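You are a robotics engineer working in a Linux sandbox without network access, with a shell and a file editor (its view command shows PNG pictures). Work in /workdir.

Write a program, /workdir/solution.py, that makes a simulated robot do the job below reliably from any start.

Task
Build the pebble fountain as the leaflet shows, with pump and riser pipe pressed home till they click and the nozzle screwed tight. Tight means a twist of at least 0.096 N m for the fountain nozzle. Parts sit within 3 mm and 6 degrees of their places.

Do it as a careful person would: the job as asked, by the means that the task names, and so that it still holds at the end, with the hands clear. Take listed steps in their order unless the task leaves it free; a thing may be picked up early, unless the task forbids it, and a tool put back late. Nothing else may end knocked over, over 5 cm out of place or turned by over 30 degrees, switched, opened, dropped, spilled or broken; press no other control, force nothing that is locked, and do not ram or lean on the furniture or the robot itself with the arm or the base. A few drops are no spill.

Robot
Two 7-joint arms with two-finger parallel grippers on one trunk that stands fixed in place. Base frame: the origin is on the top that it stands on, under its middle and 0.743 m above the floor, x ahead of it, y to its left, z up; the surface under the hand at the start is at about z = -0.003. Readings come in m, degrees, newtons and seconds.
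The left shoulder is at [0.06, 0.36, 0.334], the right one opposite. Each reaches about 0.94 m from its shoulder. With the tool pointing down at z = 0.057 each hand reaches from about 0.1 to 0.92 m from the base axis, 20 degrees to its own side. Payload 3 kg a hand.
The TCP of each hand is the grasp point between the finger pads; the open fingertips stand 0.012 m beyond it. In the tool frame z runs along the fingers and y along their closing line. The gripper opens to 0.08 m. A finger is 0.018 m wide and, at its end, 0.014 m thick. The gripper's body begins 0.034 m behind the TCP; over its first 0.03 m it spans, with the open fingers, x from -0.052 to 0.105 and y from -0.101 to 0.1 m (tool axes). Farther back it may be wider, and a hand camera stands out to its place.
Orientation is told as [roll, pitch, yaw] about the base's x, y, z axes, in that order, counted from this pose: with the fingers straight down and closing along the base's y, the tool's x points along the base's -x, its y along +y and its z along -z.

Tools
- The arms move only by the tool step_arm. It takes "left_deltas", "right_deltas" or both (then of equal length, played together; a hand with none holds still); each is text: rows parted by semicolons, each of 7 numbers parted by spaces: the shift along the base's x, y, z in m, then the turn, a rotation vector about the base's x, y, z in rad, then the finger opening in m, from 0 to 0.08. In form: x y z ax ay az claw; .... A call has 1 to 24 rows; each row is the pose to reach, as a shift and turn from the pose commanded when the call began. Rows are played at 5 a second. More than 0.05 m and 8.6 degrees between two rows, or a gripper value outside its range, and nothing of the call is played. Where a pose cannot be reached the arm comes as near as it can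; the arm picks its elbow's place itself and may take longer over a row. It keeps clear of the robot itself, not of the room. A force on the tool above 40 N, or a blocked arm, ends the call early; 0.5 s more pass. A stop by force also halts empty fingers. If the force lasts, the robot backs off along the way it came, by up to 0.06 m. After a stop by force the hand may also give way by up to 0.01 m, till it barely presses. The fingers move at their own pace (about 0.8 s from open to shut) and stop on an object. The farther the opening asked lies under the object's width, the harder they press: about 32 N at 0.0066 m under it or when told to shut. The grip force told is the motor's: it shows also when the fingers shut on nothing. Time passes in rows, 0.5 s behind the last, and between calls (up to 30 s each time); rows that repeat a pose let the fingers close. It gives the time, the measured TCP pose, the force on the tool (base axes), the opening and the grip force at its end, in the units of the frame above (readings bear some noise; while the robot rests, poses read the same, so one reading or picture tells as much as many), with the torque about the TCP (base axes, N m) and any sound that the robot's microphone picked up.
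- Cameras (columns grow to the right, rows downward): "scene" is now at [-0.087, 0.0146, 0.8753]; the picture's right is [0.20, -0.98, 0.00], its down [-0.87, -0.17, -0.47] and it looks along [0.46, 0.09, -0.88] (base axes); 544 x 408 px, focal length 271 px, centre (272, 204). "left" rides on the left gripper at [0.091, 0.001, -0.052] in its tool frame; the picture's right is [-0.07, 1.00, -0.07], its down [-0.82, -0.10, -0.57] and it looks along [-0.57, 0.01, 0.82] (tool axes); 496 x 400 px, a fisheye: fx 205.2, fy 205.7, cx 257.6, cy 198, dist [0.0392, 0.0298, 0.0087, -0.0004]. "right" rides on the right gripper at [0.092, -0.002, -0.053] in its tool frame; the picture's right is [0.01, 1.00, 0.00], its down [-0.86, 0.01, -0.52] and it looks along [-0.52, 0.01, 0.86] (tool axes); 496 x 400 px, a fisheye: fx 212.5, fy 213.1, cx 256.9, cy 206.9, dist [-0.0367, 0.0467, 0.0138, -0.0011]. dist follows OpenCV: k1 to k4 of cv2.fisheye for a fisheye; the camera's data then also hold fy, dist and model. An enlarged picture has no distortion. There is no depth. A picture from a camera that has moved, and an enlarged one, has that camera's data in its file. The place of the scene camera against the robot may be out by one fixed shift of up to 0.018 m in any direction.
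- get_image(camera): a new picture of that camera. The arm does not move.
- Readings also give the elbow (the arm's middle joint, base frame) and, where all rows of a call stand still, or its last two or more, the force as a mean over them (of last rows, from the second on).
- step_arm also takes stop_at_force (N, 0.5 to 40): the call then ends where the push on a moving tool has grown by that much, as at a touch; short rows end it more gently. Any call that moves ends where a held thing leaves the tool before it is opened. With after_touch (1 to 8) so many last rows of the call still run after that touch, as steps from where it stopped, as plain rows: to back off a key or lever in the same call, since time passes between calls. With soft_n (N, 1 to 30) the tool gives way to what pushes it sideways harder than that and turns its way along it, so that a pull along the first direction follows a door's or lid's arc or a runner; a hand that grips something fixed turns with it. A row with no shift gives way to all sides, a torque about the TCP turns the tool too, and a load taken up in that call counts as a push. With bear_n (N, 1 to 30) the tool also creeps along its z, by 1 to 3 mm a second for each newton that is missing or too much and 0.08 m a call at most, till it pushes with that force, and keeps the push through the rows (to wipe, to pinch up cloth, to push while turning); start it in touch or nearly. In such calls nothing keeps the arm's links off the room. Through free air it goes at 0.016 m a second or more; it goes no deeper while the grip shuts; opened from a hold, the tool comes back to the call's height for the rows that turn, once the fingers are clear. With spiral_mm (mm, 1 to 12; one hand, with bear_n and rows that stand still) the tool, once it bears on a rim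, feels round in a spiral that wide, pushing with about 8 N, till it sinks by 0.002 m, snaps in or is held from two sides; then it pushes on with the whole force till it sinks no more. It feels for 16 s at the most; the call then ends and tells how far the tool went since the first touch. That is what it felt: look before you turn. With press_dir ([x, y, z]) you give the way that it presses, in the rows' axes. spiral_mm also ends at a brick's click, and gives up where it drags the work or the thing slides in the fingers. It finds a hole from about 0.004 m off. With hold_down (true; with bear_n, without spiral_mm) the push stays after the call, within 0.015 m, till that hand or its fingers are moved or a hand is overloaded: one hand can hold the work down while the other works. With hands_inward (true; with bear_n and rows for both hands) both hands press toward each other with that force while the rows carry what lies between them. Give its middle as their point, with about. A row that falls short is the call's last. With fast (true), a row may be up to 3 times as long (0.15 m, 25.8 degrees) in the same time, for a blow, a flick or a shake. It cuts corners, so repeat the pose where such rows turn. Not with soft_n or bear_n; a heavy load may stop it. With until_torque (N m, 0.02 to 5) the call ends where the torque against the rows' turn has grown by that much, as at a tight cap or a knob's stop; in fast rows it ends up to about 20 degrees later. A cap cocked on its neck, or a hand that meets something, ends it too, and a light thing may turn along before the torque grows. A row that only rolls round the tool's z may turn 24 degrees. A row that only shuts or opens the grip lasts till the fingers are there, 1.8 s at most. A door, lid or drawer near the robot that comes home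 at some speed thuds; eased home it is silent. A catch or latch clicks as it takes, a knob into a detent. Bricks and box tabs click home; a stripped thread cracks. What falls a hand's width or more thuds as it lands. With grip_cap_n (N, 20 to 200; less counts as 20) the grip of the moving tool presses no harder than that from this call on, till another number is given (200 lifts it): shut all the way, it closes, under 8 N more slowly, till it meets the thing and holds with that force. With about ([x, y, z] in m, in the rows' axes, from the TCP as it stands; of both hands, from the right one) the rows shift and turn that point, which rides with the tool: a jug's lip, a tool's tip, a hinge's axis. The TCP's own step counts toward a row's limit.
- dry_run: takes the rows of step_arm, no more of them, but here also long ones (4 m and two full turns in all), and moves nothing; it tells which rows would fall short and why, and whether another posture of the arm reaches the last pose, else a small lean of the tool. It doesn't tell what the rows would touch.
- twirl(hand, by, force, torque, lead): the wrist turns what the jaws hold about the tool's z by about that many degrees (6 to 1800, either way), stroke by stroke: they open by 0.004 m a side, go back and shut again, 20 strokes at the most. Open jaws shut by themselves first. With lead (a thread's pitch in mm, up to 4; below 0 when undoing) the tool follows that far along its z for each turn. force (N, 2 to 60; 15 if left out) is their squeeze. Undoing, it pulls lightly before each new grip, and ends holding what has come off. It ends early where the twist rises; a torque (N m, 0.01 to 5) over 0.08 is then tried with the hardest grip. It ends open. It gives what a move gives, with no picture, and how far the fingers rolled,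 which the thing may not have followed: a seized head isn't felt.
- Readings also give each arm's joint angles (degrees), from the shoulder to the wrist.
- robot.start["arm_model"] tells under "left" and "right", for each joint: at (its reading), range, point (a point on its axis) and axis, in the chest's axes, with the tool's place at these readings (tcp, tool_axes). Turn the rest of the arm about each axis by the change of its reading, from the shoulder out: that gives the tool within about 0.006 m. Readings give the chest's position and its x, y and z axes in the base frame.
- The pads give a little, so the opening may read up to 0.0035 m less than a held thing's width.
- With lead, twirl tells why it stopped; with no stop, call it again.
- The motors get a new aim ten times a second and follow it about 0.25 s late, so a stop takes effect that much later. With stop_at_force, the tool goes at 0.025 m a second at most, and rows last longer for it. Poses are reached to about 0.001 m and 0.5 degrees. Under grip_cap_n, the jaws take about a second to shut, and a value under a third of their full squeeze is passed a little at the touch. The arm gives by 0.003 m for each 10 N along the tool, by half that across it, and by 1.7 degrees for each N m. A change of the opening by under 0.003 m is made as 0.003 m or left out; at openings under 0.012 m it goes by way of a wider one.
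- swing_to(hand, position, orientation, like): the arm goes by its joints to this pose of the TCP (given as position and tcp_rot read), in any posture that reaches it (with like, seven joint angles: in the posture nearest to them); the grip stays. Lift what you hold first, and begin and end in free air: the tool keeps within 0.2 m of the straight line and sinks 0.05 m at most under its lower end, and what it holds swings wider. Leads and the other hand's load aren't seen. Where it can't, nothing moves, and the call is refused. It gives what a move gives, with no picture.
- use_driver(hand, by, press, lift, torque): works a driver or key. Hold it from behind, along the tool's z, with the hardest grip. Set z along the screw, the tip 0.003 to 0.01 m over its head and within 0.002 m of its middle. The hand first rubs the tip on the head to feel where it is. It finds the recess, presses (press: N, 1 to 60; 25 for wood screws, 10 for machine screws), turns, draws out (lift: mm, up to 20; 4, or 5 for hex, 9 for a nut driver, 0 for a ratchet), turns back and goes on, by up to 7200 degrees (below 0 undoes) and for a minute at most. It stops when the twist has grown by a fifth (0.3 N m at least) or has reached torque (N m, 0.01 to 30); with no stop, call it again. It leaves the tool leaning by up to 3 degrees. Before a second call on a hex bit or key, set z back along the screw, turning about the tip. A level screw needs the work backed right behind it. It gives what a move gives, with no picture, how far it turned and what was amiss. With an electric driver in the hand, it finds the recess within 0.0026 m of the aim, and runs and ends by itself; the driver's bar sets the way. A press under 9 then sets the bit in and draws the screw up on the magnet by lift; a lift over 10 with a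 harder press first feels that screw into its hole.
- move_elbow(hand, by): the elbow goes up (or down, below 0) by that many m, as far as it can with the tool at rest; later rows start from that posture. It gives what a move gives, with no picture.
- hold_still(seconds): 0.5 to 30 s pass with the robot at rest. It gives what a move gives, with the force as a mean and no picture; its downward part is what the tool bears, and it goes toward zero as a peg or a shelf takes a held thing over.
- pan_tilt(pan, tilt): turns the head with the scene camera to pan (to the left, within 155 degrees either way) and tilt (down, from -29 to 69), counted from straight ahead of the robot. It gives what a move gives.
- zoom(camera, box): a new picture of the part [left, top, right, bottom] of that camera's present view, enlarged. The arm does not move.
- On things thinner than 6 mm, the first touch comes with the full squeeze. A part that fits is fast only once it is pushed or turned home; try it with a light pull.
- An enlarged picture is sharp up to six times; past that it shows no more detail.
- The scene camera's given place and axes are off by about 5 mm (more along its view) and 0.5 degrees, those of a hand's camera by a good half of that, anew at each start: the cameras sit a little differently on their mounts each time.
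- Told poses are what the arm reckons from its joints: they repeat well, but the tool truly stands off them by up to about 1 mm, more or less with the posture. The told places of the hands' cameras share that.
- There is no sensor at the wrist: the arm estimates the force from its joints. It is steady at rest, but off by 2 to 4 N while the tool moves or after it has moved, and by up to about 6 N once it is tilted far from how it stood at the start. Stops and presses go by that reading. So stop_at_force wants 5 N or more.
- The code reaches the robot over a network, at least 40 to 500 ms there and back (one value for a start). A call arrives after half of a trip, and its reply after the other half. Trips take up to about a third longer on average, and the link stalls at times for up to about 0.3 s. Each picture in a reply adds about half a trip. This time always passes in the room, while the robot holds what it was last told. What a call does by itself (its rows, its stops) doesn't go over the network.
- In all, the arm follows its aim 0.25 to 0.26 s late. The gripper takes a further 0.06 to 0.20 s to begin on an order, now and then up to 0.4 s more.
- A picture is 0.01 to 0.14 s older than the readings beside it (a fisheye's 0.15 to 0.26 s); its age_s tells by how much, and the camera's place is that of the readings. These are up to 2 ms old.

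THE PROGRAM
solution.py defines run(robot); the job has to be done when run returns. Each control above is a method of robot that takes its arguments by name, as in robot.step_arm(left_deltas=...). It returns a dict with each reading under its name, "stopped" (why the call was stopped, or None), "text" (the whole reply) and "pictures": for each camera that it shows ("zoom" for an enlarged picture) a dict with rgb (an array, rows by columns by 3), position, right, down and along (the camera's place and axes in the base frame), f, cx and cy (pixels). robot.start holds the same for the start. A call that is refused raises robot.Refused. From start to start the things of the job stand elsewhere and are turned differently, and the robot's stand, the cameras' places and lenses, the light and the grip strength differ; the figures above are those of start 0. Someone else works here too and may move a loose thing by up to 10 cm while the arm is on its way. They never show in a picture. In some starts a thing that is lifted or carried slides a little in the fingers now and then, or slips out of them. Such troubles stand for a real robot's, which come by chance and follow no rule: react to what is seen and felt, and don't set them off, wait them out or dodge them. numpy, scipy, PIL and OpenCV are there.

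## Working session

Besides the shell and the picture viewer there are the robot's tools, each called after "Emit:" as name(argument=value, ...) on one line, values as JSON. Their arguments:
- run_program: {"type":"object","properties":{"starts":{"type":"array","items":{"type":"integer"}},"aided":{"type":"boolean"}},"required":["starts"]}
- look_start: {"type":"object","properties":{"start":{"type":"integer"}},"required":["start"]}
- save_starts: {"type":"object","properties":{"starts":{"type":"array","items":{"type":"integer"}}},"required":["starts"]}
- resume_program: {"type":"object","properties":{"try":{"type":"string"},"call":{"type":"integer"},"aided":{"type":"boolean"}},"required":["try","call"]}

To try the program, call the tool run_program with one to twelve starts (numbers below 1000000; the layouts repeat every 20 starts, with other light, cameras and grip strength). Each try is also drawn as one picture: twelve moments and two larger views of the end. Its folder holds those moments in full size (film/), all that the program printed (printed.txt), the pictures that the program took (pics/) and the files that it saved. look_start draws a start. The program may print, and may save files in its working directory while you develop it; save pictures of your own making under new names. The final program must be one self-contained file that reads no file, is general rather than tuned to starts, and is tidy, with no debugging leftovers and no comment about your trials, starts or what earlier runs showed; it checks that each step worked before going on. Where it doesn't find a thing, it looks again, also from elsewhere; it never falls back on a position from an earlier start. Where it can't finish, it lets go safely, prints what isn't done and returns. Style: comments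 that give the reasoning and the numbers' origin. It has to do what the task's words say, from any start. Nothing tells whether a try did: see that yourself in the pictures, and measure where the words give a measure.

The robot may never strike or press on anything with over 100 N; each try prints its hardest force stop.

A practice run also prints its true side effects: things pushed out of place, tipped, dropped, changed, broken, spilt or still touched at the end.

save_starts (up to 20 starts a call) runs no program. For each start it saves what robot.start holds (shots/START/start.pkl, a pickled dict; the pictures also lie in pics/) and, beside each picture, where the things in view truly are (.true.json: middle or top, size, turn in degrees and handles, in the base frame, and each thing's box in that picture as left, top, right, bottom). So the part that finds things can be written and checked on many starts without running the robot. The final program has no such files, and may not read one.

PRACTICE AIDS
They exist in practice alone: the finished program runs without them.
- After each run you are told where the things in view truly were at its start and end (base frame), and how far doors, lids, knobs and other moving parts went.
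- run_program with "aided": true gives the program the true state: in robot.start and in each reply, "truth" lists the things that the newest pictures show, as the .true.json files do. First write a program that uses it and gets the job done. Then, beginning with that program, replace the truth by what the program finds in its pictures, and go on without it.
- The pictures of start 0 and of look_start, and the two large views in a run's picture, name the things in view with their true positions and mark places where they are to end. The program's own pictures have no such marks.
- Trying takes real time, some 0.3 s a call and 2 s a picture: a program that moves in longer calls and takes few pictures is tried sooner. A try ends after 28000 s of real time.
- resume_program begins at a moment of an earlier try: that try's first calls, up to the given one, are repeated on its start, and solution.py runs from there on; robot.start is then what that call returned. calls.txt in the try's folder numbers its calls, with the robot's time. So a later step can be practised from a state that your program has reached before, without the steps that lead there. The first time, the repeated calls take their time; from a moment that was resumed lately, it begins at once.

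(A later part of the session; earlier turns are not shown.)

```bash
cd /workdir && sed -n 1,520p solution.py
```

```text
"""Builds the pebble fountain in the order of its leaflet.

The hands' cameras are first calibrated on the fingertips and the basin. A survey then finds the parts by
their shapes and maps the height of all else on the table. Each part is measured again from close by, taken,
measured in the fingers and felt into its seat. Pump and pipe are pushed till they click, the deck is felt
to lie low, the pebbles are turned as the leaflet shows them and the nozzle is screwed to its torque.
Whatever goes wrong leads to a new survey and a new try at that step; a fallen part is sought and righted.

Poses are 4 by 4 matrices in the base frame, in m. Shapes are in mm, angles in degrees.
"""
from collections import namedtuple
from copy import copy
from functools import lru_cache
from itertools import combinations, islice, product

import cv2
import numpy as np
from scipy import ndimage, optimize
from scipy.spatial import cKDTree
from scipy.spatial.transform import Rotation

UP = np.array([0.0, 0.0, 1.0])
FINGERS_DOWN = np.diag([-1.0, 1.0, -1.0])
HANDS = ("left", "right")


class Trouble(Exception):
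    """A step did not work out; the caller may try it again."""


class Refusal(Trouble):
    """The robot would not do a call."""


# ---------------------------------------------------------------- geometry

def unit(v):
    v = np.asarray(v, float)
    return v / np.maximum(np.linalg.norm(v, axis=-1, keepdims=True), 1e-12)


def first(row):
    return row[0]


def wrap(angle, period=360.0):
    return (angle + period / 2) % period - period / 2


def turn(axis, degrees):
    """Rotation matrices about one axis, for any array of angles."""
    x, y, z = axis
    k = np.array([[0, -z, y], [z, 0, -x], [-y, x, 0]])
    a = np.radians(degrees)[..., None, None]
    return np.eye(3) + np.sin(a) * k + (1 - np.cos(a)) * (k @ k)


def pose(position=(0, 0, 0), rotation=np.eye(3)):
    T = np.eye(4)
    T[:3, :3], T[:3, 3] = rotation, position
    return T


def upright(position, yaw=0.0):
    return pose(position, turn(UP, yaw))


def shifted(T, by):
    return pose(T[:3, 3] + by, T[:3, :3])


def inverse(T):
    return pose(-T[:3, :3].T @ T[:3, 3], T[:3, :3].T)


def apply(T, points):
    return np.asarray(points, float) @ T[:3, :3].T + T[:3, 3]


def yaw_of(T):
    return np.degrees(np.arctan2(T[1, 0], T[0, 0]))


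def tilt_of(T):
    return np.degrees(np.arccos(np.clip(T[2, 2], -1, 1)))


def between(a, b):
    """The least rotation that takes one direction to another."""
    axis = np.cross(a, b + np.array([1e-9, 2e-9, 0]))  # opposite directions leave the axis open
    return turn(unit(axis), np.degrees(np.arctan2(np.linalg.norm(axis), np.dot(a, b))))


def rotvec(R):
    return Rotation.from_matrix(R).as_rotvec()


def from_rotvec(v):
    return Rotation.from_rotvec(v).as_matrix()


def tool_axes(yaw, lean=0.0):
    """Fingers down, leaning about their closing line; lean > 0 raises the camera's side."""
    return turn(UP, yaw) @ turn([0, 1, 0], lean) @ FINGERS_DOWN


def angle_about(axis, u, v):
    """The angle about axis that takes u to v."""
    cos = np.sum(u * v, -1) - (u @ axis) * (v @ axis)
    return np.degrees(np.arctan2(np.cross(u, v) @ axis, cos))


def two_angles(a, b, u, v, branch):
    """Angles with turn(a) @ turn(b) @ u = v (Paden-Kahan 2); NaN where there are none."""
    u, v, ab, normal = unit(u), unit(v), a @ b, np.cross(a, b)
    s = (ab * (u @ b) - v @ a) / (ab * ab - 1)
    t = (ab * (v @ a) - u @ b) / (ab * ab - 1)
    rest = (1 - s * s - t * t - 2 * s * t * ab) / (normal @ normal)
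    r = branch * np.sqrt(np.where(rest >= 0, rest, np.nan))
    midway = s[..., None] * a + t[..., None] * b + r[..., None] * normal
    return angle_about(a, midway, v), angle_about(b, u, midway)


def rotate(R, v):
    return (R @ v[..., None])[..., 0]


def transposed(R):
    return np.swapaxes(R, -1, -2)


class Kinematics:
    """One arm's model, from robot.start["arm_model"]. Joint angles are in degrees."""

    def __init__(self, start, hand):
        model = start["arm_model"][hand]
        chest = np.array(start["chest position"])
        self.at = np.array(model["at"])
        self.low, self.high = np.array(model["range"]).T
        self.points = np.array(model["point"]) + chest
        self.axes = unit(model["axis"])
        axes = Rotation.from_matrix(np.array(model["tool_axes"]).T).as_matrix()
        self.tool = pose(np.array(model["tcp"]) + chest, axes)
        self.shoulder = self.points[1]

    def forward(self, q):
        """Tool poses, joint points and joint axes for postures q (n by 7)."""
        q = np.atleast_2d(q)
        R, p = np.tile(np.eye(3), (len(q), 1, 1)), np.zeros((len(q), 3))
        points, axes = [], []
        for point, axis, angle in zip(self.points, self.axes, (q - self.at).T):
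            points.append(R @ point + p)
            axes.append(R @ axis)
            R = R @ turn(axis, angle)
            p = points[-1] - R @ point
        T = np.tile(np.eye(4), (len(q), 1, 1))
        T[:, :3, :3], T[:, :3, 3] = R, p
        return T @ self.tool, np.stack(points, 1), np.stack(axes, 1)

    def jacobian(self, q):
        T, points, axes = self.forward(q)
        linear = np.cross(axes, T[:, None, :3, 3] - points)
        return T, transposed(np.concatenate([linear, axes], 2))

    def postures(self, T, step=6.0):
        """All postures that reach T, with the last joint sampled every `step` degrees."""
        a, shoulder, elbow, wrist = self.axes, self.shoulder, self.points[3], self.points[5]
        t7 = np.arange(self.low[6] + 3, self.high[6] - 3, step) - self.at[6]
        G = T @ inverse(self.tool)
        R = G[:3, :3] @ turn(a[6], -t7)
        reach = apply(G, self.points[6]) + R @ (wrist - self.points[6]) - shoulder
        # The distance from shoulder to wrist sets the elbow; it keeps the side it bends to.
        upper, fore = shoulder - elbow, wrist - elbow
        cos = (upper @ upper + fore @ fore - np.sum(reach**2, 1))
        cos /= 2 * np.linalg.norm(upper) * np.linalg.norm(fore)
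        bend = angle_about(a[3], upper, fore)
        t4 = np.sign(bend) * np.degrees(np.arccos(np.where(abs(cos) <= 1, cos, np.nan))) - bend
        R4 = turn(a[3], t4)
        found = []
        for wrist_branch in (1, -1):
            t5, t6 = two_angles(a[4], a[5], rotate(transposed(R), -reach),
                                transposed(R4) @ upper - fore, wrist_branch)
            R3 = R @ transposed(R4 @ turn(a[4], t5) @ turn(a[5], t6))
            for shoulder_branch in (1, -1):
                t1, t2 = two_angles(a[0], a[1], a[2], R3 @ a[2], shoulder_branch)
                rest = transposed(turn(a[0], t1) @ turn(a[1], t2)) @ R3
                t3 = angle_about(a[2], a[3], rest @ a[3])
                found.append(np.stack([t1, t2, t3, t4, t5, t6, t7], 1))
        middle = (self.low + self.high) / 2
        q = np.concatenate(found)
        q = middle + wrap(q[np.isfinite(q).all(1)] + self.at - middle)
        return q[self.slack(q) > 1]

    def slack(self, q):
        """Degrees left to the nearest joint end."""
        return np.minimum(q - self.low, self.high - q).min(-1)

    def strain(self, q, easy):
        """About 1 for easy postures; it grows near joint ends and where the tool loses a freedom."""
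        weakest = np.linalg.svd(self.jacobian(q)[1], compute_uv=False)[:, -1]
        return np.sum(((q - easy) / 120) ** 2, 1) + 12 / self.slack(q) + 0.06 / weakest

    def follow(self, q, by):
        """The postures after a straight shift of the tool with least joint motion; NaN if out of reach."""
        q = np.atleast_2d(q).copy()
        begin = self.forward(q)[0]
        steps = int(np.linalg.norm(by) / 0.02) + 1
        for k in range(1, steps + 3):
            T, J = self.jacobian(q)
            E = begin[:, :3, :3] @ transposed(T[:, :3, :3])
            twist = (E - transposed(E))[:, [2, 0, 1], [1, 2, 0]] / 2
            error = np.c_[begin[:, :3, 3] + np.multiply(by, min(k / steps, 1)) - T[:, :3, 3], twist]
            pull = np.linalg.solve(J @ transposed(J) + 1e-5 * np.eye(6), error[..., None])
            q += np.degrees((transposed(J) @ pull)[..., 0])
        q[np.linalg.norm(error, axis=1) > 0.002] = np.nan
        return q


# ---------------------------------------------------------------- the robot's body

def box(x, y, z, pitch=0.0):
    """A box from its spans in mm, pitched about its middle: the map from the cube [-1, 1]^3 to metres."""
    spans = np.array([x, y, z]) / 1000
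    return pose(spans.mean(1), turn([0, 1, 0], pitch) * np.ptp(spans, axis=1) / 2)


def skin(boxes, spacing):
    """Points on the faces of boxes, at most `spacing` apart."""
    found = []
    for B in boxes:
        counts = np.ceil(2 * np.linalg.norm(B[:3, :3], axis=0) / spacing).astype(int) + 1
        grid = np.stack(np.meshgrid(*(np.linspace(-1, 1, n) for n in counts)), -1).reshape(-1, 3)
        found.append(apply(B, grid[abs(grid).max(1) == 1]))
    return np.concatenate(found)


# The gripper in its tool frame: the data sheet's figures, refined on pictures of the hand.
PALM = [box((-22, 22), (-102, 102), (-50, -34)),
        box((-32, 32), (-104, 104), (-105, -50)),
        box((-45, 45), (-95, 95), (-145, -105)),        # wrist
        box((-53, -27), (-21, 21), (-81, -42)),         # housing opposite the camera
        box((22, 80), (-6, 6), (-91, -77), -24),        # camera stalk
        box((75, 100), (-14, 14), (-80, -45), -42)]     # camera
SIGHT = pose(rotation=turn([0, 1, 0], -58))  # the tool's frame, turned so that z runs from the camera to the pads
FINGER_TIP, FINGER_HALF_WIDTH, WIDEST = 0.012, 0.009, 0.08


def fingers(opening):
    inner = 500 * opening
    return [B for side in (1, -1) for B in (
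        box((-9, 9), (side * inner, side * (inner + 14)), (-6, 12)),
        box((-10.5, 10.5), (side * (inner + 5), side * (inner + 27)), (-40, -6)))]


def balls(centres, radius):
    """Spheres as rows of x, y, z and radius; `centres` lists arrays of equal shape."""
    centres = np.stack(centres, -2)
    return np.concatenate([centres, np.full(centres.shape[:-1] + (1,), radius)], -1)


HAND_BALLS = np.r_[balls([np.array([0, y, -0.07]) for y in np.linspace(-0.075, 0.075, 5)], 0.042),
                   balls([np.array([0, y, -0.125]) for y in (-0.05, 0, 0.05)], 0.048),
                   balls([np.array([x, 0, -0.065]) for x in (-0.035, 0.055, 0.087)], 0.033),
                   balls([np.array([0, y, -0.008]) for y in (-0.045, 0.045)], 0.028)]
# The post that carries the head: its foot, the plate on it and the pole, which leans back.
POST_BALLS = np.r_[balls([np.array([0, 0, z]) for z in (0.01, 0.04)], 0.052),
                   balls([np.array([x, 0, 0.09]) for x in (-0.06, -0.015, 0.03)], 0.034),
                   balls(list(np.linspace([0, 0, 0.12], [-0.17, 0, 0.85], 20)), 0.03),
                   balls([np.array([-0.12, 0, 0.88])], 0.1)]
# Circles (x, y, radius) round the flat plates on which the arms and the post stand.
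ROBOT_FEET = ((0.02, 0.36, 0.22), (0.02, -0.36, 0.22), (-0.02, 0, 0.13))
# The robot halts its hands 1.5 mm inside this circle (x, |y|, radius) round each arm's stand.
STAND_BERTH = (0.06, 0.36, 0.1065)
STAND_OVERHANG = 0.03  # m: from this height up, a stand is solid to 15 mm inside that circle
HAND_OUTLINE = skin(PALM + fingers(0) + fingers(WIDEST), 0.03)


def berth(points):
    """How far some points keep outside those circles."""
    x, y, radius = STAND_BERTH
    return np.hypot(points[..., 0] - x, abs(points[..., 1]) - y).min(-1) - radius


def stand_balls(shoulder):
    """The part of an arm that never moves, from the table up to the shoulder."""
    return np.r_[shoulder[:2], 0, 0] + np.array([
        [-0.005, 0, 0.03, 0.075], [-0.07, 0, 0.03, 0.085], [0.006, 0, 0.09, 0.063], [0, 0, 0.145, 0.066],
        [0, 0, 0.21, 0.06], [0, 0, 0.27, 0.073]])


def arm_balls(kinematics, q):
    """For postures q: the tool poses, and spheres round the upper arm and the forearm."""
    T, points, axes = kinematics.forward(q)
    p, a = np.swapaxes(points, 0, 1), np.swapaxes(axes, 0, 1)
    back = a[4] * np.sign(np.sum(a[4] * (p[3] - p[4]), 1, keepdims=True))
    upper = [balls([p[1] + s * a[1] for s in (-0.06, 0.06)], 0.068),
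             balls([p[1] + s * (p[2] - p[1]) for s in (0.25, 0.45, 0.65, 0.85)], 0.067)]
    fore = [balls([p[3] + s * a[3] for s in (-0.05, 0.05)] + [p[4] + s * back for s in (0.2, 0.26, 0.32)], 0.062),
            balls([p[4] + s * back + t * a[5] for s in (0, 0.07, 0.14) for t in (-0.075, 0.075)], 0.05),
            balls([p[4]] + [p[6] - s * T[:, :3, 2] for s in (0.02, 0.07, 0.12)], 0.052)]
    return T, np.concatenate(upper, 1), np.concatenate(fore, 1)


def hand_balls(tools, load, grow=0.0):
    """Spheres round the hand and its load, for each of several tool poses."""
    spheres = np.tile(np.r_[HAND_BALLS, load] + [0, 0, 0, grow], (len(tools), 1, 1))
    spheres[..., :3] = carried(tools, spheres[..., :3])
    return spheres


def carried(tools, points):
    """Tool-frame points under each of several tool poses."""
    return points @ transposed(tools[:, :3, :3]) + tools[:, None, :3, 3]


def gap(these, those):
    """The least distance between two sets of spheres, for each posture."""
    a, b = these[..., :3], those[..., :3]
    squared = np.sum(a * a, -1)[..., :, None] + np.sum(b * b, -1)[..., None, :] - 2 * a @ transposed(b)
    return (np.sqrt(abs(squared)) - these[..., :, None, 3] - those[..., None, :, 3]).min((-1, -2))


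def cubes(spheres):
    """Boxes that hide about as much as the spheres do."""
    return [pose(ball[:3], 0.85 * ball[3] * np.eye(3)) for ball in spheres]


# ---------------------------------------------------------------- pictures

DARK_LEVEL = 12.0  # grey levels added before the logarithm, to keep down the grain in the dark
# Hue counts double against lightness: an edge in hue is never a shadow's.
OPPONENT = np.array([[1 / 3, 1 / 3, 1 / 3], [1.5, -1.5, 0], [0.5, 0.5, -1]], np.float32)


class Picture:
    """A picture with its camera.

    `mount` corrects the camera's told pose, in the frame of the `carrier` (a hand, or the camera itself).
    The boxes in `screens`, at first those of the `robot`, hide what is behind them.
    """

    def __init__(self, data, carrier=None, mount=np.eye(4), robot=(), whole=True):
        self.rgb = np.ascontiguousarray(data["rgb"], np.uint8)
        self.size = np.array(self.rgb.shape[1::-1])
        told = pose(data["position"], np.array([data["right"], data["down"], data["along"]]).T)
        self.carrier = told if carrier is None else carrier
        self.bracket = inverse(self.carrier) @ told
        self.remount(mount)
        self.focal = np.array([data["f"], data.get("fy", data["f"])])
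        self.centre = np.array([data["cx"], data["cy"]]) - 0.5  # told from the picture's corner
        self.dist = data.get("dist")
        self.robot, self.screens, self.whole = robot, list(robot), whole
        self.tints = self.bare = None

    def remount(self, mount):
        self.mount, self.T = mount, self.carrier @ mount @ self.bracket

    @property
    def eye(self):
        return self.T[:3, 3]

    def project(self, points):
        """Pixels of base-frame points; those behind the camera land far outside."""
        c = (np.asarray(points, float) - self.eye) @ self.T[:3, :3]
        if self.dist is None:
            return self.centre + self.focal * c[..., :2] / np.maximum(c[..., 2:], 1e-4)
        r = np.hypot(c[..., 0], c[..., 1]) + 1e-12
        a = np.minimum(np.arctan2(r, c[..., 2]), 1.6)
        a = a * np.polyval(np.r_[self.dist[::-1], 1], a * a)
        return self.centre + self.focal * c[..., :2] * (a / r)[..., None]

    def holds(self, pixels, margin=4):
        inside = np.all((pixels >= margin) & (pixels <= self.size - 1 - margin), -1)
        if self.dist is not None:  # a fisheye's picture ends at a circle nearly as wide as its frame
            inside &= np.linalg.norm(pixels - self.centre, axis=-1) < 0.47 * self.size[0]
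        return inside

    def shows(self, points, screens=None):
        """Which points lie in the picture with no screen between them and the lens."""
        seen = self.holds(self.project(points))
        if len(points) and self.screens:
            boxes, middle = np.array(screens or self.screens), points.mean(0)
            aside = np.cross(boxes[:, :3, 3] - self.eye, unit(middle - self.eye))
            room = np.linalg.norm(aside, axis=1) - np.linalg.norm(boxes[:, :3, :3], axis=(1, 2))
            housing = 0.02 / np.linalg.norm(points - self.eye, axis=1)
            for into in np.linalg.inv(boxes[room < np.linalg.norm(points - middle, axis=1).max()]):
                rays = into[:3, :3] @ (points - self.eye).T + 1e-12
                closest, half = -apply(into, self.eye)[:, None] / rays, 1 / abs(rays)
                enter, leave = (closest - half).max(0), (closest + half).min(0)
                seen &= (enter < housing) | (enter > np.minimum(leave, 1))
        return seen

    def frame(self, points):
        """The box for an enlarged picture of some points."""
        pixels = self.project(points)
        low = np.clip(pixels.min(0), 0, self.size - 40)
        return np.r_[low, np.clip(pixels.max(0), low + 40, self.size)].astype(int).tolist()

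    def sample(self, pixels, image):
        if not pixels.size:
            return np.zeros(pixels.shape[:2] + image.shape[2:])
        return cv2.remap(image, np.clip(pixels, -9, 9999).astype(np.float32), None, cv2.INTER_LINEAR,
                         borderMode=cv2.BORDER_REPLICATE)

    def marked(self, points, mask):
        """A mask's values at the pixels of some points; nought outside the picture."""
        pixels = self.project(points)
        u = np.clip(np.rint(pixels), 0, self.size - 1).astype(int)
        return mask[u[..., 1], u[..., 0]] * self.holds(pixels, 0)

    def silhouette(self, clouds, grow=0):
        """The mask of some convex clouds, grown by so many pixels."""
        mask = np.zeros(self.rgb.shape[:2], np.uint8)
        for cloud in clouds:
            if self.dist is not None and len(cloud) < 10:  # a fisheye bends long straight edges
                cloud = np.linspace(cloud[:, None], cloud[None], 7).reshape(-1, 3)
            pixels = self.project(cloud)
            if self.holds(pixels, 0).any():
                cv2.fillConvexPoly(mask, cv2.convexHull(np.rint(pixels.clip(-9999, 9999)).astype(np.int32)), 1)
        return cv2.dilate(mask, disc(grow)) > 0

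    def smooth(self, blur=1.0):
        return cv2.GaussianBlur(self.rgb.astype(np.float32), (0, 0), blur)


def disc(radius):
    steps = np.arange(-int(radius + 0.5), int(radius + 0.5) + 1)
    return np.uint8(np.hypot(*np.meshgrid(steps, steps)) <= radius + 0.5)


# ---------------------------------------------------------------- edge models

def circle(radius, z, n=48):
    a = np.arange(n) * 2 * np.pi / n
    return np.c_[radius * np.cos(a), radius * np.sin(a), np.full(n, float(z))]


def rectangle(hx, hy, z, x=0.0):
    return np.array([[x + hx, hy, z], [x - hx, hy, z], [x - hx, -hy, z], [x + hx, -hy, z]], float)


def lathe(*profile):
    return np.concatenate([circle(r, z) for r, z in profile])


def slab(hx, hy, low, high, x=0.0, y=0.0):
    return np.r_[rectangle(hx, hy, low, x), rectangle(hx, hy, high, x)] + [0, y, 0]


def rounded_box(hx, hy, low, high, corner, fillet):
    arc = [(corner - fillet * (1 - np.cos(a)), fillet * (1 - np.sin(a))) for a in np.radians([0, 30, 60, 90])]
    post = np.concatenate([circle(r, z, 12) for r, drop in arc for z in (low + drop, high - drop)])
    return (rectangle(hx - corner, hy - corner, 0)[:, None] + post).reshape(-1, 3)


def along_loop(corners, n, view=np.zeros(3)):
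    """n points on a closed polygon, evenly spaced as seen along `view`, with its directions there."""
    sides = np.roll(corners, -1, 0) - corners
    lengths = np.linalg.norm(sides - np.outer(sides @ view, view), axis=1)
    ends = np.cumsum(lengths)
    at = (np.arange(n) + 0.5) * ends[-1] / n
    i = np.searchsorted(ends, at)
    return corners[i] + sides[i] * (1 - (ends[i] - at) / lengths[i])[:, None], unit(sides[i])


def outline(cloud, n=64):
    """The silhouette of a convex cloud, as a function of the eye's place."""
    middle = cloud.mean(0)

    def edges(eye):
        view = unit(middle - eye)
        c = (cloud - eye) @ np.c_[np.linalg.svd(view[None])[2][1:].T, view]
        hull = cv2.convexHull(np.float32(1000 * c[:, :2] / c[:, 2:]), returnPoints=False)
        return along_loop(cloud[hull[:, 0]], n, view)
    return edges


def rim(corners, n=32, side=0):
    """A level edge that shows from above: all of it, or only where its outside (1) or inside (-1) faces the eye."""
    points, directions = along_loop(corners, n)

    def edges(eye):
        sight = unit(eye - points)
        keep = (side * np.sum(np.cross(directions, UP) * sight, 1) >= 0) & (sight[:, 2] > 0.2)
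        return points[keep], directions[keep]
    return edges


def only(edges, test):
    """The edges at those points x, y, z that pass the test."""
    def some(eye):
        points, directions = edges(eye)
        return points[test(*points.T)], directions[test(*points.T)]
    return some


def upended(edges, height):
    """The same edges at the other end of a thing of that height."""
    def mirrored(eye):
        points, directions = edges(eye * [1, 1, -1] + height * UP)
        return points * [1, 1, -1] + height * UP, directions
    return mirrored


def line(a, b):
    """A straight edge, less its corners."""
    points = np.linspace(a, b, int(np.linalg.norm(b - a)))[1:-1]
    return lambda eye: (points, np.tile(unit(b - a), (len(points), 1)))


def fingertips(opening):
    """The edges of the dark pads and their white backs, in the tool's frame, as the hand's camera sees them."""
    edges = np.array([[[8.75, 9.2, 8.8], [8.75, 9.3, -5.3]], [[8.75, 13.8, 9.3], [8.75, 14.15, -5.4]],
                      [[8.75, 8, -5.5], [-8.75, 8.3, -5.2]], [[-8.75, 8.3, -5.2], [-8.75, 0, -5.2]],
                      [[-8.75, 0, -5.2], [-8.75, 0, 1.4]], [[6.7, 0, 11.4], [6.7, 13, 11.4]]]) + [0, 500 * opening, 0]
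    return [line(*edge * [1, side, 1]) for edge in edges for side in (1, -1)]


def model_edges(shape, T, scale, picture):
    """Points and directions, in the base frame, of a shape (a list of edges in mm) at pose T."""
```

```bash
cd /workdir && sed -n 520,980p solution.py
```

```text
    """Points and directions, in the base frame, of a shape (a list of edges in mm) at pose T."""
    size = scale / 1000
    found = [edges(apply(inverse(T), picture.eye) / size) for edges in shape]
    points, directions = (np.concatenate(x) for x in zip(*found))
    return apply(T, points * size), directions @ T[:3, :3].T


def edge_pixels(picture, points, directions):
    pixels = picture.project(points)
    tangents = unit(picture.project(points + 1e-4 * directions) - pixels)
    return pixels, tangents[..., ::-1] * [1, -1]


def pixels_per_mm(picture, point):
    view = unit(point - picture.eye)
    across = np.cross(view, picture.T[:3, :2].T)
    steps = picture.project(point + 0.001 * unit(across)) - picture.project(point)
    return np.linalg.norm(steps, axis=1).mean()


def seek_edges(picture, image, pixels, normals, reach):
    """Along each normal, the offset (px) and contrast of the best edge within about `reach` px."""
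    steps = np.arange(-int(2 * reach) - 2, int(2 * reach) + 3.0)
    line = pixels[:, None] + steps[:, None] * normals[:, None]
    tangents = (normals[:, ::-1] * [1, -1])[:, None]
    profile = sum(picture.sample(line + k * tangents, image) for k in (-2, 0, 2)) / 3
    slope = np.linalg.norm((profile[:, 2:] - profile[:, :-2]) @ OPPONENT.T, axis=2)
    before, here, after = slope[:, :-2], slope[:, 1:-1], slope[:, 2:]
    steps = steps[2:-2]
    worth = here * (here >= before) * (here >= after) / (profile[:, 2:-2].mean(2) + DARK_LEVEL)
    pick = np.arange(len(pixels)), np.argmax(np.sqrt(worth) * np.exp(-0.5 * (steps / reach) ** 2), 1)
    bend = np.maximum(2 * here[pick] - before[pick] - after[pick], 1e-6)
    return steps[pick[1]] + np.clip((after[pick] - before[pick]) / (2 * bend), -1, 1), worth[pick]


def nudged(T, by):
    """T shifted by by[:3] (mm) and turned about its own origin by by[3:6] (degrees)."""
    return pose(T[:3, 3] + by[:3] / 1000, from_rotvec(np.radians(by[3:6])) @ T[:3, :3])


def doubt(across=0.0, height=0.0, tilt=0.0, yaw=0.0, size=0.0, mount=(0.0, 0.0, 0.0)):
    """How far a first guess may be out, in mm, degrees and percent; for the mount: shift, aim and roll."""
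    return np.r_[across, across, height, tilt, tilt, yaw, size, np.repeat(mount, (3, 2, 1))] + 1e-5


class Fit:
    """A shape laid onto the edges in some pictures, by robust least squares.

    `reach` (mm) is how far from the first guess edges are sought; it narrows round by round.
    `support` is the share of the shape's visible edges that the pictures then bear out.
    """

    def __init__(self, shape, pictures, T, scale, sigma, reach=3.0):
        self.shape, self.pictures = shape, pictures
        images = [picture.smooth() for picture in pictures]
        mounts = [picture.mount for picture in pictures]
        x = np.zeros(len(sigma))
        reaches = np.r_[reach, np.geomspace(reach, 0.3, 2 + int(2.5 * np.log(reach / 0.3))), 0.3]
        for k, reach in enumerate(np.r_[reaches, 0.3]):
            self.T, self.scale = nudged(T, x), scale * (1 + x[6] / 100)
            for picture, mount in zip(pictures, mounts):
                picture.remount(nudged(mount, x[7:]))
            parts = [self.equations(*pair, reach) for pair in zip(pictures, images)]
            J, miss, contrast = (np.concatenate(column) for column in zip(*parts))
            if k == len(reaches):
                break
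            step = np.zeros(len(x))
            for spread in (4.0, 2.0, 1.0, 1.0):
                weight = (contrast / (contrast + 0.05)) ** 2 / (spread + (miss - J @ step) ** 2)
                normal = J.T @ (weight[:, None] * J) + np.diag(sigma ** -2.0)
                step = np.linalg.solve(normal, J.T @ (weight * miss) - x / sigma**2)
            x += step
        self.moved, self.count = x, len(miss)
        self.seen = len(miss) / sum(len(model_edges(shape, self.T, 1, picture)[0]) for picture in pictures)
        self.support = np.sum((contrast > 0.03) & (abs(miss) < 2.5)) / max(len(miss), 20)
        self.closeness = np.sum((contrast > 0.03) / (1 + miss**2)) / max(len(miss), 20)

    def equations(self, picture, image, reach):
        """For each edge point: how the unknowns move it, how far off it lies, and its contrast."""
        points, directions = model_edges(self.shape, self.T, self.scale, picture)
        pixels, normals = edge_pixels(picture, points, directions)
        seen = picture.shows(points)
        if not seen.any():
            return np.zeros((0, 13)), np.zeros(0), np.zeros(0)
        points, pixels, normals = points[seen], pixels[seen], normals[seen]
        reach = max(1.5, reach * pixels_per_mm(picture, points.mean(0)))
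        miss, contrast = seek_edges(picture, image, pixels, normals, reach)
        moved = picture.project(points[:, None] + 1e-4 * np.eye(3)) - pixels[:, None]
        slope = 10 * np.sum(moved * normals[:, None], 2)  # px for each mm of shift
        arm, ray = (1000 * (points - T[:3, 3]) for T in (self.T, picture.carrier))
        axes = picture.carrier[:3, :3]
        J = np.c_[slope, np.radians(np.cross(arm, slope)), np.sum(arm * slope, 1) / 100,
                  -slope @ axes, -np.radians(np.cross(ray, slope)) @ axes]
        return J / (0.3 * reach), miss / (0.3 * reach), contrast


# ---------------------------------------------------------------- the kit

class Kind:
    """A sort of part, in mm, with its origin in the middle of its underside.

    solids: convex clouds, the main body first;
    rims: further edges that show from afar; details: those that show instead from close by;
    period: the turn (degrees) after which it looks the same, 0 if it is round;
    grip: the height of the fingertips on it; grip_period: the turn between ways to close them on it;
    leans: how the hand may lean to fit it; drop: how far it may slide into its seat by itself.
    """

    def __init__(self, name, colour, solids, rims=(), details=(), period=0, grip=1.6, grip_period=1, leans=(0,),
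                 drop=0):
        self.name, self.colour, self.solids = name, np.array(colour).T, solids
        self.period, self.grip, self.grip_period, self.leans, self.drop = period, grip, grip_period, leans, drop
        outlines = [outline(solids[0])] + [outline(solid, 96 // max(3, len(solids))) for solid in solids[1:]]
        self.rough, self.shape = [*outlines, *rims], [*outlines, *(details or rims)]
        self.height = max(solid[:, 2].max() for solid in solids)
        self.radius = np.hypot(*solids[0].T[:2]).max()
        bulk = max(solids, key=lambda solid: np.ptp(solid, axis=0).prod())
        self.halves, self.waist = np.ptp(bulk, axis=0) / 2, (bulk[:, 2].min() + bulk[:, 2].max()) / 2

    def coloured(self, tints):
        return np.all((tints > self.colour[0]) & (tints < self.colour[1]), -1)


def pebble(name, colour, half_length, half_width, height, waves):
    """A blunt ellipsoid with a hole; `waves` are the 3rd and 4th harmonics (percent) of its outline."""
    a = np.arange(48) * 2 * np.pi / 48
    uneven = 1 + np.dot(waves, [np.cos(3 * a), np.sin(3 * a), np.cos(4 * a), np.sin(4 * a)]) / 100
    loop = circle(1, 0) * [half_length, half_width, 0] * uneven[:, None]
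    cloud = np.concatenate([loop * (1 - v**4) ** 0.2 + UP * height * (1 + v) / 2
                            for v in np.sin(np.linspace(-1.45, 1.45, 13))])
    hole = rim(circle(6.45, height - 0.3))
    return Kind(name + " pebble", colour, [cloud], [hole, upended(hole, height)], period=360, grip_period=180,
                **THREADED)


# Colours are ranges of a part's tones (see `tones`) less the mat's, which takes out the light.
ANY = (-9, 9)
PALE, STONE, DARK = ([(-0.35, 0.15), (-0.35, 0.2), lightness] for lightness in ((0, 9), (-0.5, 0.65), (-9, 0.1)))
BLUE, BRICK, OCHRE = [ANY, (-9, -0.25), ANY], [(-9, -0.4), ANY, ANY], [ANY, (0.2, 9), ANY]
WOOD, METAL = [(-9, -0.05), (-0.05, 9), (-0.2, 9)], [ANY, ANY, ANY]

# Leaning by 45 degrees lets the pipe pass beside the palm, up to the camera, so a part can be taken far
# down along it. The lowest pebble has 40 mm left to slide.
THREADED = dict(leans=(45, 20, 0), drop=52)

# Sizes were measured on enlarged pictures of the parts. A kit is larger or smaller than this by a
# few percent as a whole; that factor is measured on the basin.
BASIN = Kind("basin", METAL, [rounded_box(125.8, 72.7, 3.6, 62.4, 9.9, 3.9)], period=180)
BASIN_SCALES = (0.94, 0.98, 1.02, 1.06)
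BASIN_FLOOR = 9.9
# The room inside it: down to the ledges at its ends, to its floor, and to the frames on that.
HOLLOWS = [rectangle(115, 62, 52.7), rectangle(105, 62, BASIN_FLOOR), rectangle(54, 24, 17.8)]
WALLS = [box(x, y, (10, 62)) for s in (1, -1)
         for x, y in (((119 * s, 125 * s), (-72, 72)), ((-125, 125), (66 * s, 72 * s)))]
# The black frames on the basin's floor that take the pump and the two filters.
BAYS = [only(outline(slab(50.9, 20.7, 9.4, 17.8)), lambda x, y, z: abs(x) > 26)] + [
    rim(rectangle(half, 17.9, z, x), 32, side)
    for half, x, top in ((21.7, 0, 15), (10.2, 37.7, 17.8), (10.2, -37.7, 17.8)) for z, side in ((9.4, -1), (top, 1))]
PEGS = ((-19.3, -24), (38.6, -24), (96.5, -24), (-67.5, 14.5), (9.6, 24), (67.5, 24))
BOARD = Kind("board", WOOD, [slab(120.5, 48.2, 0, 9.6)] + [lathe((5.3, 9.6), (5.3, 19)) + [x, y, 0] for x, y in PEGS],
             period=360)
LEAFLET_FACE = np.array([[0, 211.5, 0], [0, -211.5, 0], [151, -211.5, 266], [151, 211.5, 266]])
LEAFLET = Kind("leaflet", PALE, [LEAFLET_FACE])
PUMP = Kind("pump", DARK, [rounded_box(21.25, 17.4, 0, 29, 2.8, 2.8), lathe((4.3, 29), (4.3, 37.7), (3.4, 38.7))],
            period=180, grip=14, grip_period=90)
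FILTER = Kind("filter", BLUE, [rounded_box(9.65, 17.4, 0, 32.9, 1.9, 1.9)], period=180, grip=16, grip_period=90)
PIPE = Kind("pipe", METAL, [lathe((7.65, 0), (7.65, 11.7)), lathe((5.85, 12), (5.85, 161.8), (4.4, 164.5)),
                            lathe((3.8, 164.5), (3.8, 172), (2.95, 173))], grip=140)
PIPE_TIP = [rim(circle(2.95, 173), 48), rim(circle(4.4, 164.5), 48, 1), outline(PIPE.solids[2], 32),
            only(outline(lathe((5.85, 140), (5.85, 161.8)), 48), lambda x, y, z: (z > 141) & (z < 161))]
DECK = Kind("deck", DARK, [slab(117.3, 64.2, 0, 3.9), lathe((14.4, 3.9), (14.4, 19.3))], [rim(circle(6.3, 19.3))],
            period=180, grip=5.6, leans=(45,), drop=68)
RING = Kind("ring", METAL, [lathe((10.2, 0), (10.7, 0.5), (10.7, 11.1), (10.2, 11.6))],
            [rim(circle(6.5, 11.6))], [rim(circle(10.25, 11.6), 48), rim(circle(6.9, 11.6))], **THREADED)
RING.shape[0] = only(RING.shape[0], lambda x, y, z: z < 10)  # the top face outshines the chamfer round it
NOZZLE = Kind("nozzle", METAL, [lathe((11.9, 0), (12.4, 0.5), (12.4, 13.3)), lathe((8.7, 23.2), (8.7, 23.3))],
              [rim(circle(7.15, 23.3), 16)], [rim(circle(7.15, 23.3)), rim(circle(2.9, 15.8), 12)],
              grip=2, leans=(45, 20, 0))
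NOZZLE_PITCH = 1.25
BESIDE_STACK = (45, 30, 15, -20)
CUP = Kind("cup", METAL, [lathe((22.3, 0), (22.3, 12.7))], [rim(circle(19.5, 12.7))],
           [rim(circle(22.3, 12.7), 32, 1), rim(circle(19.95, 12.7), 48), rim(circle(19.95, 3.1), 24, -1)],
           grip=4.6, leans=BESIDE_STACK)
# The raised ring on the deck in which a cup stands.
CUP_RING = [rim(circle(radius, z), 48, side * (z == 0)) for radius, side in ((24.4, -1), (26.55, 1)) for z in (0, 3.3)]
LIGHT = Kind("tea light", PALE, [lathe((18.35, 0), (18.35, 15.4))], [rim(circle(18.35, 15.4), 32, 1)],
             grip=7, leans=BESIDE_STACK, drop=4)
GREY = pebble("grey", STONE, 59.6, 26.8, 17.4, (2, -2.2, 0.4, 1.3))
RED = pebble("red", BRICK, 52, 25.5, 17.4, (3.3, -0.3, -1.3, -0.3))
WHITE = pebble("white", PALE, 44.4, 23.8, 16.4, (0.4, 3.2, 0.2, 1.2))
BLACK = pebble("black", DARK, 38.1, 22.2, 16.4, (-2.7, 1.5, -0.2, 1.3))
YELLOW = pebble("yellow", OCHRE, 31.8, 20.4, 15.4, (-3, -1.2, 1, 0))
PEBBLES = (GREY, RED, WHITE, BLACK, YELLOW)
# How far (m) two parts sink into their seats, the nozzle till its thread takes; and how far aside they surely do not.
SHALLOW = {NOZZLE: (0.0031, 0.0075), CUP: (0.0033, 0.0045)}
SOFT = (LIGHT,)  # its foil does not stand the full squeeze
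LOOK_ALIKES = {RING: [NOZZLE], NOZZLE: [RING]}
SHEER = (RING, NOZZLE)  # their sides hold the fingers up to the top
REVERSIBLE = (RING, FILTER)  # either end may be up

# The leaflet's steps in their order: the part, then its place in the basin's frame (mm along the
# basin, mm above the table) and its turn in the leaflet's view from above (degrees).
STEPS = [(PUMP, 0, 10.3, 0), (FILTER, -37.7, 10.3, 0), (FILTER, 37.7, 10.3, 0), (PIPE, 0, 39, 0),
         (DECK, 0, 52.7, 0), (GREY, 0, 72.3, 0),
         (RING, 0, 89.3, 0), (RED, 0, 100.9, 25), (RING, 0, 118.3, 0), (WHITE, 0, 129.9, -20),
         (RING, 0, 146.3, 0), (BLACK, 0, 157.9, 15), (RING, 0, 174.3, 0), (YELLOW, 0, 185.9, -10),
         (NOZZLE, 0, 203.3, 0), (CUP, -89.5, 56.6, 0), (CUP, 89.5, 56.6, 0),
         (LIGHT, -89.5, 59.7, 0), (LIGHT, 89.5, 59.7, 0)]


# ---------------------------------------------------------------- finding things

# The stretch of table that is mapped (m): all that the hands can reach.
MAP_FROM, MAP_TO = np.array([-0.3, -1.1]), np.array([1.1, 1.1])
FINE, COARSE = 0.002, 0.01


def map_cells(step, z):
    x, y = (low + step * np.arange(round((high - low) / step)) for low, high in zip(MAP_FROM, MAP_TO))
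    return np.stack(np.meshgrid(x, y, [z], indexing="ij"), -1)[:, :, 0]


def tones(picture):
    """For each pixel, in logarithms: green over red, green over blue, and lightness."""
    log = np.log(picture.smooth() + DARK_LEVEL)
    return np.dstack([log[..., 1] - log[..., 0], log[..., 1] - log[..., 2], log.mean(2)])


# How far the tones of a bare surface stray: shade changes its lightness far more than its hue.
MAT_SPREAD, WOOD_SPREAD = np.array([0.08, 0.12, 1.1]), np.array([0.1, 0.18, 0.3])


def mat_tone(picture, table, known):
    """The mat is the greenest of the common tones on the table ahead, if that is in view."""
    points = map_cells(0.02, table)[20:48, 30:80].reshape(-1, 3)
    found = picture.sample(picture.project(points[picture.shows(points)])[None], tones(picture))[0]
    if len(found) < 50:
        return known
    scaled = found / MAT_SPREAD
    common = cKDTree(scaled).query_ball_point(scaled, 0.5, return_length=True)
    return found[np.argmax(common * (common > common.max() / 4) * np.exp(10 * found[:, 0]))]


def against(pixels, tone, spread):
    """The pixels' tones less a surface's, which first settles on this picture, and where they match it."""
    off = pixels - tone
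    for _ in range(2):
        near = off[::4, ::4][np.linalg.norm(off[::4, ::4] / spread, axis=2) < 1]
        if len(near) > 300:
            off -= np.median(near, 0)
    # Shade goes deeper than sheen goes bright.
    return off, np.linalg.norm(np.maximum(off * [1, 1, 1.5], -off) / spread, axis=2) < 1


class Thing:
    def __init__(self, kind, T, scale, quality=1.0, fallen=False):
        self.kind, self.T, self.scale, self.quality, self.fallen = kind, T, scale, quality, fallen

    @property
    def place(self):
        return self.T[:3, 3]

    @property
    def middle(self):
        return apply(self.T, self.kind.waist * self.scale / 1000 * UP)

    @property
    def top(self):
        return max(solid[:, 2].max() for solid in self.solids())

    @property
    def bottom(self):
        return min(solid[:, 2].min() for solid in self.solids())

    @property
    def tumbled(self):
        return tilt_of(self.T) > 4

    def at(self, T):
        return Thing(self.kind, T, self.scale, self.quality, self.fallen)

    def posed(self, middle, rotation):
        return self.at(pose(middle, rotation) @ pose(-self.kind.waist * self.scale / 1000 * UP))

    def resting(self, rotation):
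        """The thing so turned, on the level of the origin and right over that."""
        return self.posed(-self.posed(0 * UP, rotation).bottom * UP, rotation)

    def solids(self):
        return [apply(self.T, solid * self.scale / 1000) for solid in self.kind.solids]

    def boxes(self):
        return [self.T @ box(*(self.scale * np.array([s.min(0), s.max(0)]).T)) for s in self.kind.solids]

    def core(self):
        """Points well inside its main body."""
        body = self.solids()[0]
        return 0.7 * body + 0.3 * body.mean(0)

    def footprint(self):
        return cv2.convexHull(np.float32(1000 * self.solids()[0][:, :2]))

    def overlaps(self, other):
        a, b = self.footprint(), other.footprint()
        return cv2.intersectConvexConvex(a, b)[0] > 0.2 * min(cv2.contourArea(a), cv2.contourArea(b))

    def clashes(self, other):
        """Whether both claim the same room, rather than that one lies on the other."""
        a, b = (thing.solids()[0][:, 2] for thing in (self, other))
        return min(a.max(), b.max()) > max(a.min(), b.min()) + 0.001 and self.overlaps(other)


def edge_image(picture, bare, blur):
    return np.dstack([np.log(picture.smooth(blur) + DARK_LEVEL) @ OPPONENT.T,
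                      cv2.GaussianBlur(np.float32(bare), (0, 0), blur)])


def edge_scores(shape, T, scale, shifts, apart, picture, image):
    """The contrast between `apart` px inside and outside a shape's edges, for each of some shifts."""
    points, directions = (x[::3] for x in model_edges(shape, T, scale, picture))
    across = max(1.0, apart) * edge_pixels(picture, points, directions)[1]
    pixels = picture.project(points + shifts[:, None])
    change = picture.sample(pixels + across, image) - picture.sample(pixels - across, image)
    contrast = np.linalg.norm(change[..., :3], axis=2)
    return np.mean((contrast / (contrast + 0.15) + abs(change[..., 3])) * picture.holds(pixels), 1)


def best_match(shape, scale, places, yaws, step, picture, image, rotation=np.eye(3)):
    """The place and further turn at which a shape's edges meet the most contrast; places are `step` mm apart."""
    middle = places.mean(0)
    apart = 0.8 * step * pixels_per_mm(picture, model_edges(shape, pose(middle, rotation), scale, picture)[0].mean(0))
    best = -1, None, scale
    for turned in (turn(UP, yaw) @ rotation for yaw in yaws):
        score = edge_scores(shape, pose(middle, turned), scale, places - middle, apart, picture, image)
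        if score.max() > best[0]:
            best = score.max(), pose(places[score.argmax()], turned), scale
    return best


def level_shifts(far, count):
    steps = np.linspace(-far, far, count) / 1000
    return np.stack(np.meshgrid(steps, steps, [0]), -1).reshape(-1, 3)


def match_near(shape, thing, picture, far, turned=0):
    """The best pose for a shape within `far` mm and `turned` degrees of where a thing is thought to be."""
    places, step, yaws = thing.place + level_shifts(far, 21), far / 10, np.arange(-turned, turned + 1, 2)
    size = pixels_per_mm(picture, model_edges(shape, thing.T, thing.scale, picture)[0].mean(0))
    image = edge_image(picture, np.zeros(picture.rgb.shape[:2]), 0.4 * step * size)
    return best_match(shape, thing.scale, places, yaws, step, picture, image, thing.T[:3, :3])[1]


class Search:
    """Looks for parts that stand at height z in one picture; `bare` marks the empty ground in it."""

    def __init__(self, picture, bare, z, within=None):
        self.picture, self.bare, self.z = picture, bare, z
        coarse = map_cells(5 * COARSE, z)
        if within is None:
            within = coarse[picture.holds(picture.project(coarse), 0)]
        low, high = within.min(0) - 0.05, within.max(0) + 0.05
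        self.cells = np.stack(np.meshgrid(*(np.arange(low[k], high[k], FINE) for k in (0, 1)), [z],
                                          indexing="ij"), -1)[:, :, 0]
        # Ground that shows through a part's hole (13 mm) does not count as ground.
        ground = cv2.medianBlur(np.uint8(picture.marked(self.cells, bare)), 3)
        self.ground = cv2.morphologyEx(ground, cv2.MORPH_OPEN, disc(0.007 / FINE))
        self.tints = picture.sample(picture.project(self.cells), picture.tints)
        self.inland = 1000 * FINE * cv2.distanceTransform(1 - self.ground, cv2.DIST_L2, 5).clip(0, 999)

    def patches(self, kind, step):
        """Groups of places where an island in the ground is about as wide as the part."""
        body = kind.solids[0]
        half_width, height = np.ptp(body[:, :2], axis=0).min() / 2, body[:, 2].max()
        around = 2 * int((min(kind.radius, 3 * half_width) + 0.3 * height + 15) / 1000 / FINE) + 1
        # A straight shore leaves this share of ground in the window; an island leaves more.
        shore = 0.5 - self.inland / (1000 * FINE * around)
        fits = cv2.blur(np.float32(self.ground), (around, around)) > shore + 0.05
        fits &= (self.inland > 0.75 * half_width) & (self.inland < 1.15 * half_width + 0.5 * height + 3)
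        fits &= cv2.blur(np.float32(kind.coloured(self.tints)), (int(half_width / 500 / FINE),) * 2) > 0.3
        every = max(1, round(step / 1000 / FINE))
        labels = ndimage.label(fits[::every, ::every], np.ones((3, 3)))[0]
        eye = self.picture.eye
        for label, window in enumerate(ndimage.find_objects(labels), 1):
            places = self.cells[::every, ::every][window][labels[window] == label]
            yield places + (eye - places) * [1, 1, 0] * height / 2000 / (eye[2] - self.z)

    def standing_free(self, thing):
        """The share of a thing's silhouette that is not ground and has ground just outside it."""
        picture = self.picture
        inside = picture.silhouette(thing.solids())
        if not inside.any():
            return 0.0
        out = (cv2.distanceTransform(np.uint8(~inside), cv2.DIST_L2, 3) - 1.5) / pixels_per_mm(picture, thing.place)
        # A shiny part tints the ground for some 5 mm around it.
        return self.bare[(out > 3) & (out < 9)].mean() * (1 - self.bare[inside].mean())

    def sightings(self, kind, scales):
        """All that may be such a part, each with a quality of up to 1; of several scales, the best is refined."""
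        step = max(2.0, kind.radius / 25)
        yaws = np.linspace(0, 180, int(kind.radius / step) + 4 if kind.period else 1, endpoint=False)
        image = edge_image(self.picture, self.bare, 0.7 + 0.15 * step)
        matches = [(*max((best_match(kind.rough, scale, places, yaws, step, self.picture, image)
                          for scale in scales), key=first), places) for places in self.patches(kind, step)]
        sigma = doubt(across=2 * step, yaw=10 * bool(kind.period), size=len(scales) - 1)
        found = []
        for score, T, scale, places in sorted(matches, key=first)[-5:]:
            if score > 0.55:
                # The circles of a round part also match each other, so its island's middle is tried too.
                guesses = [T] if kind.period else [T, upright(places.mean(0))]
                fit = best_fit(kind, [self.picture], guesses, scale, sigma, step, rough=True)
                thing = Thing(kind, fit.T, fit.scale)
                thing.quality = fit.closeness * fit.seen ** 0.5 * (0.2 + 0.8 * self.standing_free(thing))
                found.append(thing)
        return found

    def leaflets(self):
        """Poses and scales for the leaflets: pale cards that face the robot, with ground at their lower edge."""
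        shore = self.cells[::2, ::2][abs(self.inland[::2, ::2] - 4) < 3]
        middle = shore + LEAFLET_FACE.mean(0) / 1000
        pale = LEAFLET.coloured(self.picture.tints) & ~self.bare
        pale = cv2.blur(np.float32(pale), (int(250 * pixels_per_mm(self.picture, middle.mean(0))),) * 2)
        shore = shore[self.picture.marked(middle, pale > 0.5) & self.picture.shows(middle)]
        image, yaws = edge_image(self.picture, self.bare, 1.2), np.arange(-30, 31, 2)
        while len(shore):
            _, T, scale = max((best_match(LEAFLET.shape, scale, shore, yaws, 6, self.picture, image)
                               for scale in np.arange(0.85, 1.2, 0.03)), key=first)
            shore = shore[np.linalg.norm(shore - T[:3, 3], axis=1) > 0.4]
            yield T, scale


def closest(fits):
    return max(fits, key=lambda fit: fit.closeness)


def best_fit(kind, pictures, guesses, *more, rough=False):
    """The two ends of a pebble, or of the board, differ only a little, so both are tried."""
    shape, ways = kind.rough if rough else kind.shape, (0, 180) if kind.period == 360 else (0,)
    return closest(Fit(shape, pictures, T @ upright([0, 0, 0], way), *more) for T in guesses for way in ways)


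def ground_scale(picture):
    """Pixels a mm, where the picture's middle meets the table."""
    return pixels_per_mm(picture, picture.eye - picture.T[:3, 2] * picture.eye[2] / picture.T[2, 2])


def likeness(picture, samples):
    """For each pixel, from 0 to 1: how much more common its tint is among the samples than in the picture."""
    def bins(tints):
        return tuple(np.clip(np.divide(tints, [0.06, 0.07, 0.12]) + 30, 0, 59).astype(int).reshape(-1, 3).T)

    def spread(tints):
        counts = np.zeros((60, 60, 60))
        np.add.at(counts, bins(tints), 1)
        return ndimage.gaussian_filter(counts / counts.sum(), 1)

    part, whole = spread(samples), spread(picture.tints[::3, ::3])
    return np.float32(part / (part + 2 * whole + 2e-5))[bins(picture.tints)].reshape(picture.bare.shape) * ~picture.bare


def blobs(part, samples, picture, known):
    """How much each pixel is the middle of a patch of the part's size and colour; and which show known things."""
```

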